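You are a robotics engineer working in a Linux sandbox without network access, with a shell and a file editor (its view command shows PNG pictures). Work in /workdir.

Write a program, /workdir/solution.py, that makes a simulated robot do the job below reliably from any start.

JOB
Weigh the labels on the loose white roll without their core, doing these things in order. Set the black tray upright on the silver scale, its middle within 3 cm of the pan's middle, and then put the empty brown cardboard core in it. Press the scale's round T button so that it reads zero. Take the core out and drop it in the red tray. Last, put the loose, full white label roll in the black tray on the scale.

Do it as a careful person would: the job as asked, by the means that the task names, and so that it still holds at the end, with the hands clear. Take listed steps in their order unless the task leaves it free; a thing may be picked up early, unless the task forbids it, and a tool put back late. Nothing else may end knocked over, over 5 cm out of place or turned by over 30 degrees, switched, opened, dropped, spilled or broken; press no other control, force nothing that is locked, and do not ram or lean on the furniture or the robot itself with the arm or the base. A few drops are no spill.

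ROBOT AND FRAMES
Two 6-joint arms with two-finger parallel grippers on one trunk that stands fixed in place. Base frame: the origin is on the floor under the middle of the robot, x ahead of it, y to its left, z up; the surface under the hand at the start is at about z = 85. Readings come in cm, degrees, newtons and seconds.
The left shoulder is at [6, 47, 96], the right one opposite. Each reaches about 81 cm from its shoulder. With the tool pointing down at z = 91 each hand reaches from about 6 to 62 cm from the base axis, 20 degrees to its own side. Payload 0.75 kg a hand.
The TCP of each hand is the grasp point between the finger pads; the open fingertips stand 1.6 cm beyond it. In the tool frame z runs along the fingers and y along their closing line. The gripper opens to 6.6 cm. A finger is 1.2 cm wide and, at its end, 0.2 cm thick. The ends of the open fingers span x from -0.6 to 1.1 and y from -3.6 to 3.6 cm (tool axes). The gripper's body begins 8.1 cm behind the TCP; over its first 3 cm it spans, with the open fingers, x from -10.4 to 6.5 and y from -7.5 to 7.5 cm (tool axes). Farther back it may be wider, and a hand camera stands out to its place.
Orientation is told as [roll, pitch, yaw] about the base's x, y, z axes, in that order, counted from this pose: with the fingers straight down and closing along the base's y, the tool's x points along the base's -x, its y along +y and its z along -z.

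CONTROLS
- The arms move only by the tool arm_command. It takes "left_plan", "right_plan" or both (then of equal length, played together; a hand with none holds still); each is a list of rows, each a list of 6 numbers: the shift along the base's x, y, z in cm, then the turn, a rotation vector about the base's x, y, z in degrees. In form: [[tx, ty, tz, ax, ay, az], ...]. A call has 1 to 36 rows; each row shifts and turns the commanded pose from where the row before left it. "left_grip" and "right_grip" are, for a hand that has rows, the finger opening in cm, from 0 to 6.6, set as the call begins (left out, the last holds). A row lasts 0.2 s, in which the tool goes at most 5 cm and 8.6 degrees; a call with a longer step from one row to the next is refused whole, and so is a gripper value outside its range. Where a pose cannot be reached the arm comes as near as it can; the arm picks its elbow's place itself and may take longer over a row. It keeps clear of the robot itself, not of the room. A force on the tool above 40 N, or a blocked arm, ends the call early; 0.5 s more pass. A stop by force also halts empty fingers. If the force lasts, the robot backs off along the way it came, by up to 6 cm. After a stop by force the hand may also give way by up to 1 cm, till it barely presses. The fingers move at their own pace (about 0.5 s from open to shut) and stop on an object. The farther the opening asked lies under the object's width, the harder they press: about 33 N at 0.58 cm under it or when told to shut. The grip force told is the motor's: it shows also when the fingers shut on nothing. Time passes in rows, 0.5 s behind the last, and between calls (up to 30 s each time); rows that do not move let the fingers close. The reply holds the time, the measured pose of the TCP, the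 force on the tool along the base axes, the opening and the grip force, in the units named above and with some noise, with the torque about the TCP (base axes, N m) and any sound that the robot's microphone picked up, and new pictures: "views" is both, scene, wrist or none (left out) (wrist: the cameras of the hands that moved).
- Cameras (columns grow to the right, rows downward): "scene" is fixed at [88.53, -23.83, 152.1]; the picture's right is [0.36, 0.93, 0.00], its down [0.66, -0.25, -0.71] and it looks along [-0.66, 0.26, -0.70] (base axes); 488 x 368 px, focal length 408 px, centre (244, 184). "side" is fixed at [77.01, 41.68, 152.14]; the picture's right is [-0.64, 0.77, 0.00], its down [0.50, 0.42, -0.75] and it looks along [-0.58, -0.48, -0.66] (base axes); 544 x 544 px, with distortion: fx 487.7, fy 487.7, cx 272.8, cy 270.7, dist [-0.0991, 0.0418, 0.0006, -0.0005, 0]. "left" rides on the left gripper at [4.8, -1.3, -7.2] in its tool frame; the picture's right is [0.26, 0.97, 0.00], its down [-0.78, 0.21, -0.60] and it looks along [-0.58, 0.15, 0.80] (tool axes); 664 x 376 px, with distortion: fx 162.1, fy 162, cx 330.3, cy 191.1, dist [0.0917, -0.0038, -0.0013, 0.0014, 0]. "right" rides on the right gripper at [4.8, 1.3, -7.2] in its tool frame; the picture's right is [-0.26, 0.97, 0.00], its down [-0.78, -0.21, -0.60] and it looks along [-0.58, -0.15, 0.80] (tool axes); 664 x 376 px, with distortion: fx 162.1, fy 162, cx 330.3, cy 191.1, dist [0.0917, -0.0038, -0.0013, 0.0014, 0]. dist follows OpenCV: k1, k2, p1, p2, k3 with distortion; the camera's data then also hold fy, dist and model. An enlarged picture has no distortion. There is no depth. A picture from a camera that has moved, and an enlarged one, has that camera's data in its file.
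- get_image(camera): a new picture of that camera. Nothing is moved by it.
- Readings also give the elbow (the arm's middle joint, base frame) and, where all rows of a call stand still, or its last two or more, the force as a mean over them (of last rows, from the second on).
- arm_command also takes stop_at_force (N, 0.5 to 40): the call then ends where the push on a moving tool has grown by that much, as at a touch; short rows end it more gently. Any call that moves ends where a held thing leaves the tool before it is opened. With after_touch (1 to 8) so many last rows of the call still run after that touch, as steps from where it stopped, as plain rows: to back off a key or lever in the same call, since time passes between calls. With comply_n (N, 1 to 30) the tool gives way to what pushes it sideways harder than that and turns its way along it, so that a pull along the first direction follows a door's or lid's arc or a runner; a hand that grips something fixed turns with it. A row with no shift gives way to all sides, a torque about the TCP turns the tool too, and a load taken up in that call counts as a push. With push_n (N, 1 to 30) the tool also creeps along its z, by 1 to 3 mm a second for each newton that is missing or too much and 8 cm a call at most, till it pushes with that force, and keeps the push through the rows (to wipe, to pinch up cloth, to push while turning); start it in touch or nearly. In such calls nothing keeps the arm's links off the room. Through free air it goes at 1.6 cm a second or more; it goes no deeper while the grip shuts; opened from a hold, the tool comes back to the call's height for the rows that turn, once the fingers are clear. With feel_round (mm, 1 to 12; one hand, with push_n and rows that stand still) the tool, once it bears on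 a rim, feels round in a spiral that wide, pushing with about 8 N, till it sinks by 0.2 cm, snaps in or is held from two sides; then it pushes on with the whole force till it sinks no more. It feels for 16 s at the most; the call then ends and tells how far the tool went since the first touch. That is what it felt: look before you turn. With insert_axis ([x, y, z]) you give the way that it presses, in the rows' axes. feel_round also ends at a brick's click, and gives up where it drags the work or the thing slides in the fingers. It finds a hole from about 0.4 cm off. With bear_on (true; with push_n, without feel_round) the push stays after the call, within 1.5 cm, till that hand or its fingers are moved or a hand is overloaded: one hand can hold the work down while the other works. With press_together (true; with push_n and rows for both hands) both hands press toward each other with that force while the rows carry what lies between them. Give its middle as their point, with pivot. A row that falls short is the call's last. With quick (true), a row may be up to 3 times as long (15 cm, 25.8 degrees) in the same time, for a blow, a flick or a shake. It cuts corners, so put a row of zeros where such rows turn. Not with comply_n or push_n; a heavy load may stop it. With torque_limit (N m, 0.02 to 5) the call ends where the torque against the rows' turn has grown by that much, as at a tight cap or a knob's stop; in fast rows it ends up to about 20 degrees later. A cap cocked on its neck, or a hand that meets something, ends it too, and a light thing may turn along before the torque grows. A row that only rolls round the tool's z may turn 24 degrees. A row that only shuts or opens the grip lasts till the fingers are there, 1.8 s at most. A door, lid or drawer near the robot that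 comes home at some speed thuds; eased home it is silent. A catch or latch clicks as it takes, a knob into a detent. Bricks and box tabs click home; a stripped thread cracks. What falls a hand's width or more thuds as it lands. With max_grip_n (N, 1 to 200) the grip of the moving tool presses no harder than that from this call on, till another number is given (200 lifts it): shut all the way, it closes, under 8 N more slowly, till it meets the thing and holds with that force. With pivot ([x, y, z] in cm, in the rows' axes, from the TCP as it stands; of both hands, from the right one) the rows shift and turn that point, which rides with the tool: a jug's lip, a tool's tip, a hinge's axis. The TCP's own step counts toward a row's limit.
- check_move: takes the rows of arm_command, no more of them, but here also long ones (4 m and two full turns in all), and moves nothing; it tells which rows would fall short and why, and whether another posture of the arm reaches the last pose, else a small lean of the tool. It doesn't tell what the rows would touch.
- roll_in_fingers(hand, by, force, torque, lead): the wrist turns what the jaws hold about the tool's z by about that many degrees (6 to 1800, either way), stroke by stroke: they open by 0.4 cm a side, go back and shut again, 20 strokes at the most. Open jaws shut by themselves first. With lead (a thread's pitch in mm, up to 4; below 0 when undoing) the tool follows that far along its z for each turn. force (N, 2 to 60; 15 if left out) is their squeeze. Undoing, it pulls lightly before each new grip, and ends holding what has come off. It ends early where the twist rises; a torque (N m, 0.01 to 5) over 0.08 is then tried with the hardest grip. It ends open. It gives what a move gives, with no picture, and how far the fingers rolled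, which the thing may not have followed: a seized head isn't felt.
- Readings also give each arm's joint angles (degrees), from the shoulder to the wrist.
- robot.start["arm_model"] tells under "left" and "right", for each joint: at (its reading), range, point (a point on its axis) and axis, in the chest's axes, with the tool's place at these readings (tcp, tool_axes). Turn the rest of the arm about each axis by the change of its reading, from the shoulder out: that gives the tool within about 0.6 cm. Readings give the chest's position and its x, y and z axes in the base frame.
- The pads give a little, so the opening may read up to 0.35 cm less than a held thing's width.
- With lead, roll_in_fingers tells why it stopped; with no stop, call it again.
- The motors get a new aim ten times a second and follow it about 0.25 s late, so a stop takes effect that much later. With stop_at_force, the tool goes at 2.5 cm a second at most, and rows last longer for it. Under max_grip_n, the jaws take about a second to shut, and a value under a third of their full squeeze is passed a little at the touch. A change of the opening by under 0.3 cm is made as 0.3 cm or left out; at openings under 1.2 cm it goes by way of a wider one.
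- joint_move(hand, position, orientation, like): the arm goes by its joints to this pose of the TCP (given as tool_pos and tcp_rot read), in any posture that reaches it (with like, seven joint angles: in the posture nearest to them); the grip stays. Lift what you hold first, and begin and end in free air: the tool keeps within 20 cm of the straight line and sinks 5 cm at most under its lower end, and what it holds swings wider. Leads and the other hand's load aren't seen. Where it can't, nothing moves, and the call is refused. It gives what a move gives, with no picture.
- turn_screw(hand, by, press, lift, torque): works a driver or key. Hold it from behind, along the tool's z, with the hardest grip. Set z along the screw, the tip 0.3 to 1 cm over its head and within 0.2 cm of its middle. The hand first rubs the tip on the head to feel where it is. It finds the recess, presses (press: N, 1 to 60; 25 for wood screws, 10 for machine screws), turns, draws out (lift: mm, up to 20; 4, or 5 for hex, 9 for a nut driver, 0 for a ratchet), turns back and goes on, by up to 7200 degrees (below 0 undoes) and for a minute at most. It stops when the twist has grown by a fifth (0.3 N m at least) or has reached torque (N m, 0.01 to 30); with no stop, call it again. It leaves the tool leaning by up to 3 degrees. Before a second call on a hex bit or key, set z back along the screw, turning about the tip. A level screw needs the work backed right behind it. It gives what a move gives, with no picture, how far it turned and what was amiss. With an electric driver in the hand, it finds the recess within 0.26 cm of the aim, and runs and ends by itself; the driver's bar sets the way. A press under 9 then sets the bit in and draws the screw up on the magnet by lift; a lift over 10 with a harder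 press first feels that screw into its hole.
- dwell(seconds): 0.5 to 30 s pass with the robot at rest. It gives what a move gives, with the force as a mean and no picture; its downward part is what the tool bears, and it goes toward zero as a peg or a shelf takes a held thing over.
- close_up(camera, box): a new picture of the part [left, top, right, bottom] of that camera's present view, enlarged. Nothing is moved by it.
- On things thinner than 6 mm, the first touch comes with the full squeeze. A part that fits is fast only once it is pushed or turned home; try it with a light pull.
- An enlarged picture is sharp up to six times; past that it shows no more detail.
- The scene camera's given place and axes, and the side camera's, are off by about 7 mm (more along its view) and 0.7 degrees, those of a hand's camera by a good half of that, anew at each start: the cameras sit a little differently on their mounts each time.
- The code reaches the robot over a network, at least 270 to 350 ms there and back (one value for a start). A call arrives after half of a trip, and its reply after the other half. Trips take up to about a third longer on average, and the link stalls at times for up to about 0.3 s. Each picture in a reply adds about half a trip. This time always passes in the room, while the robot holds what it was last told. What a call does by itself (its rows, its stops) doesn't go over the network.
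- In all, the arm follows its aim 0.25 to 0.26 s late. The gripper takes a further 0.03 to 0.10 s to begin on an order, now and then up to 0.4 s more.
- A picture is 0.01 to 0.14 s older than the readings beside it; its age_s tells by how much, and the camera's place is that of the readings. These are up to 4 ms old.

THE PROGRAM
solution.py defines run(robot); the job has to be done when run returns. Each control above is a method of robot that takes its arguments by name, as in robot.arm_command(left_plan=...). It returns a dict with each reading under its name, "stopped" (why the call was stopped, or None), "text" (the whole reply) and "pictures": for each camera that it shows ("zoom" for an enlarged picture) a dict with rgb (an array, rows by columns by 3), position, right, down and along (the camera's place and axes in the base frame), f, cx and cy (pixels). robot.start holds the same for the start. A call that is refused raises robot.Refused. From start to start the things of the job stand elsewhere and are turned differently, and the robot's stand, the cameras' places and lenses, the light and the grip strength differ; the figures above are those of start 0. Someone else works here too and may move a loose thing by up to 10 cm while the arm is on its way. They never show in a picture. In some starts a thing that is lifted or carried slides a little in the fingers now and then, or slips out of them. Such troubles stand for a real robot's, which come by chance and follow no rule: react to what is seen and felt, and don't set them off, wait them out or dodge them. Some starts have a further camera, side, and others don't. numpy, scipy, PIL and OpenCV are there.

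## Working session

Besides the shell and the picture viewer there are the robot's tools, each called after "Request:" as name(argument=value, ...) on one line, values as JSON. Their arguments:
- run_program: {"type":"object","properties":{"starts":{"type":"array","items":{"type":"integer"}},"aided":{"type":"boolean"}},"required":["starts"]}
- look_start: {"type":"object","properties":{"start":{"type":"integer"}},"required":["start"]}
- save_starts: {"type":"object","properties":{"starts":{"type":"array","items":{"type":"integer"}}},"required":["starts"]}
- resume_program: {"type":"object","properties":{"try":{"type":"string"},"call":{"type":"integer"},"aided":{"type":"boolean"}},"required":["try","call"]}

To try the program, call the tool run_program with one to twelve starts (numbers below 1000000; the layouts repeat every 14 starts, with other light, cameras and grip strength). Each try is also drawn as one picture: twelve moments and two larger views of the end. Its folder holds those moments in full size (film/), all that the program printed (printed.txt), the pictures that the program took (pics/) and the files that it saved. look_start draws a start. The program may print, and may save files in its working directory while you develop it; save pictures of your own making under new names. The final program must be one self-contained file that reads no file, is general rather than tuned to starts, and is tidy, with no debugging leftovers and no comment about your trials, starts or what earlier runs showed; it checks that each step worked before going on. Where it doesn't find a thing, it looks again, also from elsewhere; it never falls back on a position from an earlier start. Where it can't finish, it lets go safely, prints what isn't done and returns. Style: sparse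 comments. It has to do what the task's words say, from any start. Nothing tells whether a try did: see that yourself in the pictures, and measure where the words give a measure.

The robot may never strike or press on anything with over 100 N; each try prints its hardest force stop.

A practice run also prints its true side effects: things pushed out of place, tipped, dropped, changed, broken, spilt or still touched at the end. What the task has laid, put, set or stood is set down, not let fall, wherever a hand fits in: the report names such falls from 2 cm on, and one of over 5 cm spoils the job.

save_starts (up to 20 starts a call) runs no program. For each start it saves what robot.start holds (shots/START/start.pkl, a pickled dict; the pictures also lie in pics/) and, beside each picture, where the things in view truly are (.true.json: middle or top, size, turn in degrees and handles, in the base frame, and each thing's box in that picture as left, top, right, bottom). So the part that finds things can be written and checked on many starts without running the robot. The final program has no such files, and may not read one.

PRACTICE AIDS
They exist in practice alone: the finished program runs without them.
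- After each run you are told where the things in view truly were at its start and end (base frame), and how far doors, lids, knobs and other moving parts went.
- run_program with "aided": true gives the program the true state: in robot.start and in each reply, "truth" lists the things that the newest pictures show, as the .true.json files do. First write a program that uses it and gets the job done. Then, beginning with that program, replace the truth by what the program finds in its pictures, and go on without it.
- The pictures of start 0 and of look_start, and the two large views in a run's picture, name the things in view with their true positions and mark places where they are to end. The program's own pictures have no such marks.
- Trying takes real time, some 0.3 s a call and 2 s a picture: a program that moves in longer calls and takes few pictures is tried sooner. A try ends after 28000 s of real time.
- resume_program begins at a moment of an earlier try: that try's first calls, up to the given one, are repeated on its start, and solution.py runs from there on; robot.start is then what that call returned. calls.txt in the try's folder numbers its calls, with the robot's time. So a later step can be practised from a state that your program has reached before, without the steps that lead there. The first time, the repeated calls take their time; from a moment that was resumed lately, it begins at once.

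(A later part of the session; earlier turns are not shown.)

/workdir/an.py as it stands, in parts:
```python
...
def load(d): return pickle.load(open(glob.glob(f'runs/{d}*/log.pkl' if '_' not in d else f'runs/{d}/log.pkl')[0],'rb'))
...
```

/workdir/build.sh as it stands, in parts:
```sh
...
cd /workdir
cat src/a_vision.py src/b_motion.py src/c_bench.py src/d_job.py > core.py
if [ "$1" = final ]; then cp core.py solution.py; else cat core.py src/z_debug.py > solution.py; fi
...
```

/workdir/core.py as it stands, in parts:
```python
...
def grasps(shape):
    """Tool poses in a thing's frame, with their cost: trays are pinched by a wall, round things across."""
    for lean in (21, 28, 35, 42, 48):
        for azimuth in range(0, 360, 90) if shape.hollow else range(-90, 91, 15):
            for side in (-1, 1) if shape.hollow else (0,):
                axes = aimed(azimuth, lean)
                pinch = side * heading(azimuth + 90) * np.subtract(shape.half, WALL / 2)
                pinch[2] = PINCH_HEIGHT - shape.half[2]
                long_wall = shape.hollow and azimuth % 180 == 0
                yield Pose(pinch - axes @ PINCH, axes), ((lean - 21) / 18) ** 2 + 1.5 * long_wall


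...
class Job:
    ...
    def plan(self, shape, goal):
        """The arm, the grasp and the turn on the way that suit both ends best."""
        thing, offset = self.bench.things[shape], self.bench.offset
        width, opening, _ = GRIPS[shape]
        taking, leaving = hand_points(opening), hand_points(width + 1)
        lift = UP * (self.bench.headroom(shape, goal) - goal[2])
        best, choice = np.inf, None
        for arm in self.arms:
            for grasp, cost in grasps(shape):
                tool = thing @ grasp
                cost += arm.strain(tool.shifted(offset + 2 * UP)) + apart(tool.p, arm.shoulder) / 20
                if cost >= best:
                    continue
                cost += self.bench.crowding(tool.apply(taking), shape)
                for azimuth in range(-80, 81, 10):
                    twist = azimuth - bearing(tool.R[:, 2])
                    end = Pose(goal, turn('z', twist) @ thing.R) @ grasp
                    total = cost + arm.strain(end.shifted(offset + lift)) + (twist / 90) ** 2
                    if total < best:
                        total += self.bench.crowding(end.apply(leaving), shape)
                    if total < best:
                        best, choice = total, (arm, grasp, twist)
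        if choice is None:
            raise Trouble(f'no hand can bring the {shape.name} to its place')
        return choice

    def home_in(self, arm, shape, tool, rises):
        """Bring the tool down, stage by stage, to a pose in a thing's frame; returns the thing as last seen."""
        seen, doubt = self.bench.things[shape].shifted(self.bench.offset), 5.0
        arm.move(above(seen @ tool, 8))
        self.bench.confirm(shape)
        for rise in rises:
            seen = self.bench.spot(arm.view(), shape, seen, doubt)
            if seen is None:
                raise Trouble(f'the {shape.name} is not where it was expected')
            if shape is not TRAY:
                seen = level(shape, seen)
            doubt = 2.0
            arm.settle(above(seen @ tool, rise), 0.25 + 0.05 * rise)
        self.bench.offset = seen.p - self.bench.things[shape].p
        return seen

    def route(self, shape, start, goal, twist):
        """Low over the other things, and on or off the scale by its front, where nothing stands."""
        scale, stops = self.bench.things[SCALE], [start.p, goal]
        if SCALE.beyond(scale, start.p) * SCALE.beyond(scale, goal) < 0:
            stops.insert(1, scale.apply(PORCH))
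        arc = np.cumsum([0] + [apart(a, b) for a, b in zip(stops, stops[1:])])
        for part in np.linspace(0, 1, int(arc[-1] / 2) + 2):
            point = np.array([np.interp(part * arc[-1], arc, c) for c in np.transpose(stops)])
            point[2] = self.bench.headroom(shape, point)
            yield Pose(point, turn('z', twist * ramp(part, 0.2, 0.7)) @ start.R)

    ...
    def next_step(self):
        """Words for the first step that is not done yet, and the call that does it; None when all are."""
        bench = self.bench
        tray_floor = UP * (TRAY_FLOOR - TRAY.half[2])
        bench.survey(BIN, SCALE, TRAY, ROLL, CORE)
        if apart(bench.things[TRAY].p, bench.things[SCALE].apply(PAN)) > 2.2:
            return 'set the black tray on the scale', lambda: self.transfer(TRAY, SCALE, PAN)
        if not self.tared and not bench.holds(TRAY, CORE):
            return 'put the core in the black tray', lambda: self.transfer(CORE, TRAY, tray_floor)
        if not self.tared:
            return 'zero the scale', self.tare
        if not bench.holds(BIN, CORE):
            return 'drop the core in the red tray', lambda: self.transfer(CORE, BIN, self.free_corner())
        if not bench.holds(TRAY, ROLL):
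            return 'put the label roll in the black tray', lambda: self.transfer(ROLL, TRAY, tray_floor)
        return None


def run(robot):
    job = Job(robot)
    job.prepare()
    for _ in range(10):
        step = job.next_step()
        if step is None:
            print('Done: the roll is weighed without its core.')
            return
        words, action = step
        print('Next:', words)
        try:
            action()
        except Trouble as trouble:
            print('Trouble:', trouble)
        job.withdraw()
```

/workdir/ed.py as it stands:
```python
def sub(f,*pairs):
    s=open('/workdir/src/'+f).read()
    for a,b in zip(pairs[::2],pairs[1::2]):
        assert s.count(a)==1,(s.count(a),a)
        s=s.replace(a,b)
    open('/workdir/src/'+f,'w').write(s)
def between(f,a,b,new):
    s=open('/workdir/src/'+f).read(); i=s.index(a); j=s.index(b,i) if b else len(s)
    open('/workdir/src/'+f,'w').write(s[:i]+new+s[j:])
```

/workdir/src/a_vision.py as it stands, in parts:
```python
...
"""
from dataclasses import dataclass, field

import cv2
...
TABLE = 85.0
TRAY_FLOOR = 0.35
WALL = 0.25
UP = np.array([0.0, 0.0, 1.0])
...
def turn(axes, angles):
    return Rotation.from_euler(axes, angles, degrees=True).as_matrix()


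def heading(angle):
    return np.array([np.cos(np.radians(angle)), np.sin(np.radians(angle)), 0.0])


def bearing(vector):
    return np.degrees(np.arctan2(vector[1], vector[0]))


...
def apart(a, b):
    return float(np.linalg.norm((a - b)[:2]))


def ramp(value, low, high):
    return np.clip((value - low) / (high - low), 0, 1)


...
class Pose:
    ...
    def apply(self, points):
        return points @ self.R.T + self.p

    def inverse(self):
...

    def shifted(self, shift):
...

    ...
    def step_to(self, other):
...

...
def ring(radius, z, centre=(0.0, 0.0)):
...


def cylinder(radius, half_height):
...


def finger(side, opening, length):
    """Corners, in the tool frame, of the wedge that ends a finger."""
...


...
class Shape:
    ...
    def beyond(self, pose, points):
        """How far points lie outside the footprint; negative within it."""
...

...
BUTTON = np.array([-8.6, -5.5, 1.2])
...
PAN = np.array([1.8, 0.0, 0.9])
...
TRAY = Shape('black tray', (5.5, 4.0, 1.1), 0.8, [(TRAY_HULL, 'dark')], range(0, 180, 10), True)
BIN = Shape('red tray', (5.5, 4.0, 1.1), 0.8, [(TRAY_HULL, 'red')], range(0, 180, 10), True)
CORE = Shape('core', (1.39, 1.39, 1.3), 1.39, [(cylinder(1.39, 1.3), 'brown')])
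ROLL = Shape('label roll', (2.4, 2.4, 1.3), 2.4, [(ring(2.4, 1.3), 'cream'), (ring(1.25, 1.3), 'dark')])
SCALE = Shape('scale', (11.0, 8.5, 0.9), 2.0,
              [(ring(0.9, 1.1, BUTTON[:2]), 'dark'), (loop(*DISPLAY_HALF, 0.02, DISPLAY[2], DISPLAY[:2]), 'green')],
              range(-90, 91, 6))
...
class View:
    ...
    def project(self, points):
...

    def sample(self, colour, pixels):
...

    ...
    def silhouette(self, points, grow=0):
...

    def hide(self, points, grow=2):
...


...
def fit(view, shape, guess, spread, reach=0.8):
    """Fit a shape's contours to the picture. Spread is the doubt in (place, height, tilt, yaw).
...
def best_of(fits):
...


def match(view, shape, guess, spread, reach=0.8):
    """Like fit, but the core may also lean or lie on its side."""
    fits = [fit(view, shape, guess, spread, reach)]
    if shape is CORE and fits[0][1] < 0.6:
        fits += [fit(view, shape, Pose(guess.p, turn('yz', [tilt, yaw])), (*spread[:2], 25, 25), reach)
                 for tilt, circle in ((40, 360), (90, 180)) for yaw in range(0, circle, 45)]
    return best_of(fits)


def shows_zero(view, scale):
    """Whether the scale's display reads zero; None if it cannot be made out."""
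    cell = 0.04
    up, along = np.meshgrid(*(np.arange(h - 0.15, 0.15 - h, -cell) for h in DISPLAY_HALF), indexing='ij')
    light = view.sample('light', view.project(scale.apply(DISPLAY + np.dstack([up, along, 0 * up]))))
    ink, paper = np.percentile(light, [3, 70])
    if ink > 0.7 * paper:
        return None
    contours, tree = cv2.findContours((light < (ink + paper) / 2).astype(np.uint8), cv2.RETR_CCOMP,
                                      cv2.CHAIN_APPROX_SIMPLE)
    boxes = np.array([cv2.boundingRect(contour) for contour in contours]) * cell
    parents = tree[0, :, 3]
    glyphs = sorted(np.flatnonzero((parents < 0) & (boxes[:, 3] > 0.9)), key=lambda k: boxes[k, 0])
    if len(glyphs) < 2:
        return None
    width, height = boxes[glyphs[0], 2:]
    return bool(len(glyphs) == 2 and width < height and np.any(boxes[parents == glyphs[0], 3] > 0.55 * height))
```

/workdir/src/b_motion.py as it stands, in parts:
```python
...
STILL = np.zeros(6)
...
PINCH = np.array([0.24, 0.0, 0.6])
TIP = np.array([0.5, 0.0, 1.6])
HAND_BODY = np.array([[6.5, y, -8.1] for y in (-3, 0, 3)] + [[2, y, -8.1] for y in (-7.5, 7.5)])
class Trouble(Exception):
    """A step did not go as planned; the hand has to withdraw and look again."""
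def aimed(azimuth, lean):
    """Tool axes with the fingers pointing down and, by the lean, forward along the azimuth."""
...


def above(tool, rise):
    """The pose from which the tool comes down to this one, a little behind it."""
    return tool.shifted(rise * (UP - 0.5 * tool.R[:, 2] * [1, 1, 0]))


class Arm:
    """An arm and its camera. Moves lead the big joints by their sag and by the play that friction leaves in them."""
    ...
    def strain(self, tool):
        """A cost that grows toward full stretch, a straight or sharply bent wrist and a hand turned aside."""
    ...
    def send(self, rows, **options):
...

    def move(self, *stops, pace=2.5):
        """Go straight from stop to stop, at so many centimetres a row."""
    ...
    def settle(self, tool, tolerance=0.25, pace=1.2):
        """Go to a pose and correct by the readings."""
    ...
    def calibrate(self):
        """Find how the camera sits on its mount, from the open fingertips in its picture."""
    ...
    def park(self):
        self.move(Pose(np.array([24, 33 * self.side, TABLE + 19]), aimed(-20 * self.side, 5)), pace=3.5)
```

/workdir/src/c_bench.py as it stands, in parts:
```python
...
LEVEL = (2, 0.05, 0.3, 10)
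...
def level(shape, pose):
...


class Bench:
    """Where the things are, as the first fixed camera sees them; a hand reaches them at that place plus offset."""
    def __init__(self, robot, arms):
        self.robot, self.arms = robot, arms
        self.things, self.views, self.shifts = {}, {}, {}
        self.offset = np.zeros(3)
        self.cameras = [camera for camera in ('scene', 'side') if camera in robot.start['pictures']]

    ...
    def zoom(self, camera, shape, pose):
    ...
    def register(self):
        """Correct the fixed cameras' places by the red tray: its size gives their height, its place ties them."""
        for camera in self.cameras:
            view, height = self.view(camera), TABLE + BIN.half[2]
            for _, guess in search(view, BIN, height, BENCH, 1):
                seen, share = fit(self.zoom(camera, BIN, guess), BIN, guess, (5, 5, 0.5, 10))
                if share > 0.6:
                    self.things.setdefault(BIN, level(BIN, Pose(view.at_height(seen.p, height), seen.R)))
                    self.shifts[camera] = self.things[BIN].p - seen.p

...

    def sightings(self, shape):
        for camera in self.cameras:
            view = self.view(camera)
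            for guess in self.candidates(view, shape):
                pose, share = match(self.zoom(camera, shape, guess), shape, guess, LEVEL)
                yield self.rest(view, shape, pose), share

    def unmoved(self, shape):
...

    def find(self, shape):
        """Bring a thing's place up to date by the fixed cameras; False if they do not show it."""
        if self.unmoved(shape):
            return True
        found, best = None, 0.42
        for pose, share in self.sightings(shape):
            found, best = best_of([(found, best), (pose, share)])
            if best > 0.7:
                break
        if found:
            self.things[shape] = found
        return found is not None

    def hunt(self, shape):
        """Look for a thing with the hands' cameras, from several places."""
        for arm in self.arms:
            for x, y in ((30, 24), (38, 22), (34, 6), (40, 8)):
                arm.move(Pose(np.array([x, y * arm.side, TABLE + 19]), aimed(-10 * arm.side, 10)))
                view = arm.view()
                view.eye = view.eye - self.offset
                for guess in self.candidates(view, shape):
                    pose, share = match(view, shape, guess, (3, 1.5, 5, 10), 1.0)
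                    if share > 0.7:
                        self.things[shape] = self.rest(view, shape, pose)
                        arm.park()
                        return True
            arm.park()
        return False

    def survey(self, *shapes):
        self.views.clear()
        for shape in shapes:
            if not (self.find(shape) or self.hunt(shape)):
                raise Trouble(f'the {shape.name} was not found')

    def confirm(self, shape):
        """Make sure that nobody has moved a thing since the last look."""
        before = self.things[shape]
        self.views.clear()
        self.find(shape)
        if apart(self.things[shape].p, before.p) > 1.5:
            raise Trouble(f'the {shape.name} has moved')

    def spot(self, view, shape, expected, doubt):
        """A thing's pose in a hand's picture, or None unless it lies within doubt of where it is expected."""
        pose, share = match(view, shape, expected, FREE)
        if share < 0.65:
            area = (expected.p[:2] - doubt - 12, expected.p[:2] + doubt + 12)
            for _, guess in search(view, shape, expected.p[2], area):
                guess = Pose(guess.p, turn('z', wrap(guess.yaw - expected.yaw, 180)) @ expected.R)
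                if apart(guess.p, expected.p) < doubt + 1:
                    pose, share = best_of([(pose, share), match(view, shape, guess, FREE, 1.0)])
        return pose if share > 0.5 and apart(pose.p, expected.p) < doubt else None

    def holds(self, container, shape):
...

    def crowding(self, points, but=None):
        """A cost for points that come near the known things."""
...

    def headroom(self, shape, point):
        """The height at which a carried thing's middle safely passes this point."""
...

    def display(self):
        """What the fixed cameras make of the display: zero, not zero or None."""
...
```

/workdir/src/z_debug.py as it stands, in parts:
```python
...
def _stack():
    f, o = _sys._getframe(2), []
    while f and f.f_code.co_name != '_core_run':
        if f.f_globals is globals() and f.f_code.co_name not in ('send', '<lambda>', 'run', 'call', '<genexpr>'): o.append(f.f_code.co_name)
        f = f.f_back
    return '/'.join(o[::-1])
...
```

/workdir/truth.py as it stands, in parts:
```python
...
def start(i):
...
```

```bash
cd /workdir && cp -r src src_bak1 && python3 - <<'EOF'
from ed import *
between('a_vision.py','def match(','def shows_zero(','''def standout(view, shape, pose):
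    """How much more of its colour there is within a thing's silhouette than round it."""
    points, colour = shape.contours[0]
    inner, near, far = (view.silhouette(pose.apply(points * k)) & (view.maps['open'] > 0) for k in (0.85, 1.2, 1.6))
    within, around = (view.maps[colour][mask].sum() / max(mask.sum(), 1) for mask in (inner, far & ~near))
    return within - around


def match(view, shape, guess, spread, reach=0.8):
    """Like fit, but the core may also lean or lie on its side, and it has to be brown all over."""
    pose, share = fit(view, shape, guess, spread, reach)
    if shape is not CORE:
        return pose, share
    if share < 0.6:
        tilted = [fit(view, shape, Pose(guess.p, turn('yz', [tilt, yaw])), (*spread[:2], 25, 25), reach)
                  for tilt, circle in ((40, 360), (90, 180)) for yaw in range(0, circle, 45)]
        pose, share = best_of([(pose, share), *tilted])
    return pose, share * ramp(standout(view, shape, pose), 0.22, 0.55)


''')
sub('a_vision.py','from dataclasses import dataclass, field\n','from collections import namedtuple\nfrom dataclasses import dataclass, field\n')
sub('b_motion.py','rise * (UP - 0.5 * tool.R','rise * (UP - 0.8 * tool.R',
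'''        self.move(Pose(np.array([24, 33 * self.side, TABLE + 19]), aimed(-20 * self.side, 5)), pace=3.5)
''','''        """Lift the hand clear and take it out of the fixed cameras' way."""
        if self.pose.p[2] < TABLE + 10:
            clear = self.pose.shifted(3 * UP)
            self.settle(clear, 0.8)
            self.move(above(clear, 7))
        rest = Pose(np.array([24, 33 * self.side, TABLE + 19]), aimed(-20 * self.side, 5))
        if apart(self.pose.p, rest.p) > 2:
            self.move(rest, pace=3.5)
''')
sub('c_bench.py','''        self.offset = np.zeros(3)
''','''        self.offset, self.misses = np.zeros(3), []
''',
'''    def sightings(self, shape):
''','''    def sighting(self, view, shape, pose, share):
        """The pose at rest and the trust in it, which is less where a hand has looked in vain."""
        pose = self.rest(view, shape, pose)
        return pose, share * 0.8 ** sum(missed is shape and apart(point, pose.p) < 2 for missed, point in self.misses)

    def sightings(self, shape):
''',
'''                pose, share = match(self.zoom(camera, shape, guess), shape, guess, LEVEL)
                yield self.rest(view, shape, pose), share
''','''                yield self.sighting(view, shape, *match(self.zoom(camera, shape, guess), shape, guess, LEVEL))
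''',
'''    def find(self, shape):''','''    def find(self, shape, least=0.42):''',
'''found, best = None, 0.42''','''found, best = None, least''',
'''                    pose, share = match(view, shape, guess, (3, 1.5, 5, 10), 1.0)
                    if share > 0.7:
                        self.things[shape] = self.rest(view, shape, pose)
''','''                    pose, share = self.sighting(view, shape, *match(view, shape, guess, (3, 1.5, 5, 10), 1.0))
                    if share > 0.6:
                        self.things[shape] = pose
''')
between('c_bench.py','    def confirm(','    def spot(','''    def moved(self, shape):
        """Whether the fixed cameras now show a thing clearly at another place."""
        before = self.things[shape]
        self.views.clear()
        self.find(shape, 0.6)
        return apart(self.things[shape].p, before.p) > 1.5

    def forget(self, shape):
        self.misses.append((shape, self.things.pop(shape).p))

''')
sub('c_bench.py','''        self.views.clear()
        for camera in self.cameras:
            scale =''','''        for camera in self.cameras:
            scale =''')
EOF
cat > src/d_job.py <<'EOF'


# The job

Grip = namedtuple('Grip', 'width opening force height')
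GRIPS = {TRAY: Grip(WALL, 3.0, 200, 1.85), CORE: Grip(2.78, 4.5, 10, 2.05), ROLL: Grip(4.8, 6.6, 20, 2.0)}
PORCH = np.array([-13.0, 0.0, 0.0])
TRAY_MIDDLE = UP * (TRAY_FLOOR - TRAY.half[2])
STEPS = ['set the black tray on the scale', 'put the core in the black tray', 'zero the scale',
         'drop the core in the red tray', 'put the label roll in the black tray']
ATTEMPTS = 20


def grasps(shape):
    """Tool poses in a thing's frame, with their cost: trays are pinched by a wall, round things across."""
    for lean in (21, 28, 35, 42, 48):
        for azimuth in range(0, 360, 90) if shape.hollow else range(-90, 91, 15):
            for side in (-1, 1) if shape.hollow else (0,):
                axes = aimed(azimuth, lean)
                pinch = side * heading(azimuth + 90) * np.subtract(shape.half, WALL / 2)
                pinch[2] = GRIPS[shape].height - shape.half[2]
                long_wall = shape.hollow and azimuth % 180 == 0
                yield Pose(pinch - axes @ PINCH, axes), ((lean - 21) / 18) ** 2 + 1.5 * long_wall


def hand_points(opening):
    return np.vstack([finger(side, opening, length) for side in (-1, 1) for length in (1.2, 2.4)] + [HAND_BODY])


class Job:
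    def __init__(self, robot):
        self.arms = [Arm(robot, name) for name in ('right', 'left')]
        self.bench = Bench(robot, self.arms)
        self.arm, self.load = self.arms[0], None
        self.tried, self.presses, self.tared = [], 0, False
        self.ready, self.step = False, 0

    def prepare(self):
        for arm in self.arms:
            arm.park()
            for x, y, azimuth in ((30, 38, 30), (30, 20, 0), (28, 10, -20)):
                if arm.calibrate():
                    break
                arm.move(Pose(np.array([x, y * arm.side, TABLE + 17]), aimed(azimuth * arm.side, 0)))
            arm.park()
        self.bench.register()
        self.ready = True

    def effort(self, arm, tool):
        """The cost of a tool pose at the bench; it is higher where the same hand has tried the same before."""
        tries = sum(used is arm and np.linalg.norm(tool.step_to(pose) / [2, 2, 2, 20, 20, 20]) < 1
                    for used, pose in self.tried)
        return arm.strain(tool.shifted(self.bench.offset + 2 * UP)) + apart(tool.p, arm.shoulder) / 20 + tries

    def plan(self, shape, goal):
        """The arm, the grasp and the turn on the way that suit both ends best."""
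        thing, grip = self.bench.things[shape], GRIPS[shape]
        taking, leaving = hand_points(grip.opening), hand_points(grip.width + 1)
        lift = self.bench.offset + UP * (self.bench.headroom(shape, goal) - goal[2])
        best, choice = np.inf, None
        for arm in self.arms:
            for grasp, cost in grasps(shape):
                tool = thing @ grasp
                cost += self.effort(arm, tool)
                if cost >= best:
                    continue
                cost += self.bench.crowding(tool.apply(taking), shape)
                for azimuth in range(-80, 81, 10):
                    twist = azimuth - bearing(tool.R[:, 2])
                    end = Pose(goal, turn('z', twist) @ thing.R) @ grasp
                    total = cost + arm.strain(end.shifted(lift)) + (twist / 90) ** 2
                    if total < best:
                        total += self.bench.crowding(end.apply(leaving), shape)
                    if total < best:
                        best, choice = total, (arm, grasp, twist)
        if choice is None:
            raise Trouble(f'no hand can bring the {shape.name} to its place')
        return choice

    def home_in(self, shape, tool, rises):
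        """Bring the tool down, look by look, to a pose in a thing's frame; returns the thing as last seen."""
        arm, bench = self.arm, self.bench
        self.tried.append((arm, bench.things[shape] @ tool))
        seen, doubt = bench.things[shape].shifted(bench.offset), 5.0
        arm.move(above(seen @ tool, 13))
        for rise in (6.5, *rises):
            seen = bench.spot(arm.view(), shape, seen, doubt)
            if seen is None:
                bench.forget(shape)
                raise Trouble(f'the {shape.name} is not where it was expected')
            if rise == rises[0] and bench.moved(shape):
                raise Trouble(f'the {shape.name} has been moved')
            if shape is not TRAY:
                seen = level(shape, seen)
            doubt = 3.0 if rise > 5 else 2.0
            arm.settle(above(seen @ tool, rise), 0.25 + 0.08 * rise)
        bench.offset = seen.p - bench.things[shape].p
        return seen

    def holding(self):
        width = GRIPS[self.load[0]].width
        return 0.75 * width - 0.1 < self.arm.gap < width + 1.1

    def check_hold(self):
        if not self.holding():
            raise Trouble(f'the {self.load[0].name} is not in the fingers')

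    def pick(self, shape, grasp):
        """Grip a thing; returns the pose in which it is to be carried."""
        grip = GRIPS[shape]
        self.arm.grip(grip.opening)
        seen = self.home_in(shape, grasp, (3.2, 3, 0, 0))
        self.load = (shape, seen.inverse() @ self.arm.pose)
        self.arm.grip(0, grip.force)
        self.check_hold()
        return (seen if seen.tilt < 7 else level(shape, seen)).shifted(-self.bench.offset)

    def route(self, shape, start, goal, twist):
        """Low over the other things, and on or off the scale by its front, where nothing stands."""
        scale, stops = self.bench.things[SCALE], [start.p, goal]
        if SCALE.beyond(scale, start.p) * SCALE.beyond(scale, goal) < 0:
            stops.insert(1, scale.apply(PORCH))
        arc = np.cumsum([0] + [apart(a, b) for a, b in zip(stops, stops[1:])])
        for part in np.linspace(0, 1, int(arc[-1] / 2) + 2):
            point = np.array([np.interp(part * arc[-1], arc, c) for c in np.transpose(stops)])
            point[2] = self.bench.headroom(shape, point)
            yield Pose(point, turn('z', twist * ramp(part, 0.2, 0.7)) @ start.R)

    def carry(self, start, goal, twist):
        """Take the load to above the goal; returns its pose there."""
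        arm, (shape, grasp) = self.arm, self.load
        stops = list(self.route(shape, start, goal, twist))
        path = [stop.shifted(self.bench.offset) @ grasp for stop in stops]
        arm.settle(path[0], 0.5)
        self.check_hold()
        arm.move(*path[1:], pace=2.2)
        arm.settle(path[-1], 0.5)
        self.check_hold()
        return stops[-1]

    def bring(self, shape, container, place):
        """Fetch a thing; returns the tool pose that puts its foot at a place in the container's frame."""
        bench, place = self.bench, place + UP * shape.half[2]
        self.arm, grasp, twist = self.plan(shape, bench.things[container].apply(place))
        held = self.pick(shape, grasp)
        arm, (_, grasp) = self.arm, self.load
        for _ in range(3):
            held, twist = self.carry(held, bench.things[container].apply(place), twist), 0
            if not bench.moved(container):
                break
        else:
            raise Trouble(f'the {container.name} keeps moving')
        expected = bench.things[container].shifted(bench.offset)
        goal = expected.apply(place)
        if container.hollow:
            view = arm.view()
            view.hide((arm.pose @ grasp.inverse()).apply(cylinder(shape.half[0], shape.half[2])), 3)
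            goal[:2] = level(container, bench.spot(view, container, expected, 2.5) or expected).apply(place)[:2]
        return Pose(goal, held.R) @ grasp

    def release(self, wider):
        self.load = None
        self.arm.grip(self.arm.gap + wider)

    def set_down(self, tool):
        arm, tool = self.arm, tool.shifted(-0.2 * UP)
        arm.move(tool, pace=0.7)
        if arm.pose.p[2] > tool.p[2] + 0.3:
            arm.move(tool, pace=0.5)
        self.release(2.0 if self.load[0].hollow else 1.0)

    def put(self, shape, container, place):
        tool = self.bring(shape, container, place)
        self.arm.settle(tool.shifted(2.6 * UP), 0.3)
        self.check_hold()
        self.set_down(tool)

    def discard(self):
        """Lower the core inside the red tray's rim, edge it toward the emptiest corner and let it fall there."""
        view, tray = self.bench.view(self.bench.cameras[0]), self.bench.things[BIN]

        def room(corner):
            floor = tray.apply(corner * [3.6, 2.1, 0] + ring(1.3, 0))
            return view.sample('red', view.project(floor)[None]).mean() + apart(floor[0], view.eye) / 40

        corner = max((np.array([x, y, 0]) for x in (-1, 1) for y in (-1, 1)), key=room)
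        tool = self.bring(CORE, BIN, corner * [2.95, 1.5, 0] + 0.75 * UP)
        self.arm.settle(tool.shifted(1.3 * UP), 0.3)
        self.check_hold()
        self.arm.move(tool, tool.shifted(0.6 * self.bench.things[BIN].R @ corner), pace=0.4)
        self.release(1.6)

    def tare(self):
        scale = self.bench.things[SCALE]
        tools = [Pose(BUTTON - aimed(azimuth, lean) @ TIP, aimed(azimuth, lean))
                 for azimuth in range(-60, 61, 15) for lean in (15, 20, 28)]

        def cost(choice):
            tool = scale @ choice[1]
            return self.effort(choice[0], tool) + tool.tilt / 15 + self.bench.crowding(tool.apply(HAND_BODY))

        self.arm, tool = min(((arm, tool) for arm in self.arms for tool in tools), key=cost)
        self.arm.grip(0)
        self.home_in(SCALE, tool, (3, 2, 0.7))
        self.presses += 1
        self.arm.send([STILL] * 8, push_n=min(2 + 3 * self.presses, 12))

    def withdraw(self):
        """Set down whatever is still held, and park the hands."""
        arm = self.arm
        if self.load and self.holding():
            shape, grasp = self.load
            foot = (arm.pose @ grasp.inverse()).p - self.bench.offset - UP * shape.half[2]
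            self.set_down(arm.pose.shifted(UP * (self.bench.floor(shape, foot) - foot[2])))
        elif self.load:
            self.release(0.6)
        for arm in self.arms:
            arm.park()

    def progress(self):
        """The number of steps that the pictures show to be done."""
        bench = self.bench
        bench.survey(BIN, SCALE, TRAY, ROLL, CORE)
        if apart(bench.things[TRAY].p, bench.things[SCALE].apply(PAN)) > 2.2:
            return 0
        if not self.tared:
            if not bench.holds(TRAY, CORE):
                return 1
            zero = self.presses and bench.display()
            self.tared = self.presses > 1 if zero is None else zero
            if not self.tared:
                return 2
        if not bench.holds(BIN, CORE):
            return 3
        return 5 if bench.holds(TRAY, ROLL) else 4

    def advance(self):
        """Clear the hands away, look, and take the first step that is not done yet."""
        self.withdraw()
        if not self.ready:
            self.prepare()
        self.step = self.progress()
        actions = [lambda: self.put(TRAY, SCALE, PAN), lambda: self.put(CORE, TRAY, TRAY_MIDDLE), self.tare,
                   self.discard, lambda: self.put(ROLL, TRAY, TRAY_MIDDLE)]
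        if self.step < len(STEPS):
            print('Next:', STEPS[self.step])
            actions[self.step]()


def run(robot):
    job = Job(robot)
    for action in [job.advance] * ATTEMPTS + [job.withdraw] * 2:
        try:
            action()
        except (Trouble, robot.Refused) as trouble:
            print('Trouble:', trouble)
        if job.step == len(STEPS):
            print('Done: the scale shows the weight of the labels without their core.')
            return
    print('Not done:', '; '.join(STEPS[job.step:]))
EOF
sed -i "s/'send', '<lambda>', 'run', 'call', '<genexpr>'/'send', '<lambda>', 'run', 'call', '<genexpr>', 'advance', '<listcomp>'/" src/z_debug.py
sed -i "s#def short(t).*#def short(t): return t.replace('put/','').replace('bring/','').replace('progress/survey/','S/').replace('/find/sightings','').replace('home_in','H')#" an.py
./build.sh && python3 t6.py | tail -22
```

```text
991 solution.py
[[0.29 0.47 0.77 0.97 1.05]
 [0.   0.   0.   0.   2.  ]] 89 [0.32 0.54 1.06] [(1, 'side', [1]), (9, 'scene', [1]), (9, 'side', [2]), (15, 'scene', [1]), (29, 'side', [1])]
runs/009_start9 capacitors as core [0. 0. 0. 0. 0.]
runs/009_start9 capacitors as core [0. 0. 0. 0. 0.]
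runs/008_start1 capacitors as core [0. 0. 0. 0. 0.]
runs/008_start1 capacitors as core [0. 0. 0. 0. 0.]
runs/009_start6 capacitors as core [0.   0.01 0.03 0.05 0.  ]
runs/009_start6 capacitors as core [0. 0. 0. 0. 0.]
runs/009_start12 capacitors as core [0. 0. 0. 0. 0.]
runs/009_start12 capacitors as core [0. 0. 0. 0. 0.]
232 0.0
246 0.26
260 0.0
288 0.0
323 0.84
199 0.9
189 0.89
[(np.float32(1.0), array([ 32.5, -27.5])), (np.float32(0.83), array([32.75,  5.25])), (np.float32(0.37), array([ 56.25, -26.75])), (np.float32(0.28), array([ 49.75, -28.5 ]))]
[(np.float32(0.9), array([ 33.75, -26.25])), (np.float32(0.83), array([32.25,  6.75])), (np.float32(0.5), array([ 53. , -23.5])), (np.float32(0.42), array([ 53.25, -20.5 ]))]
```

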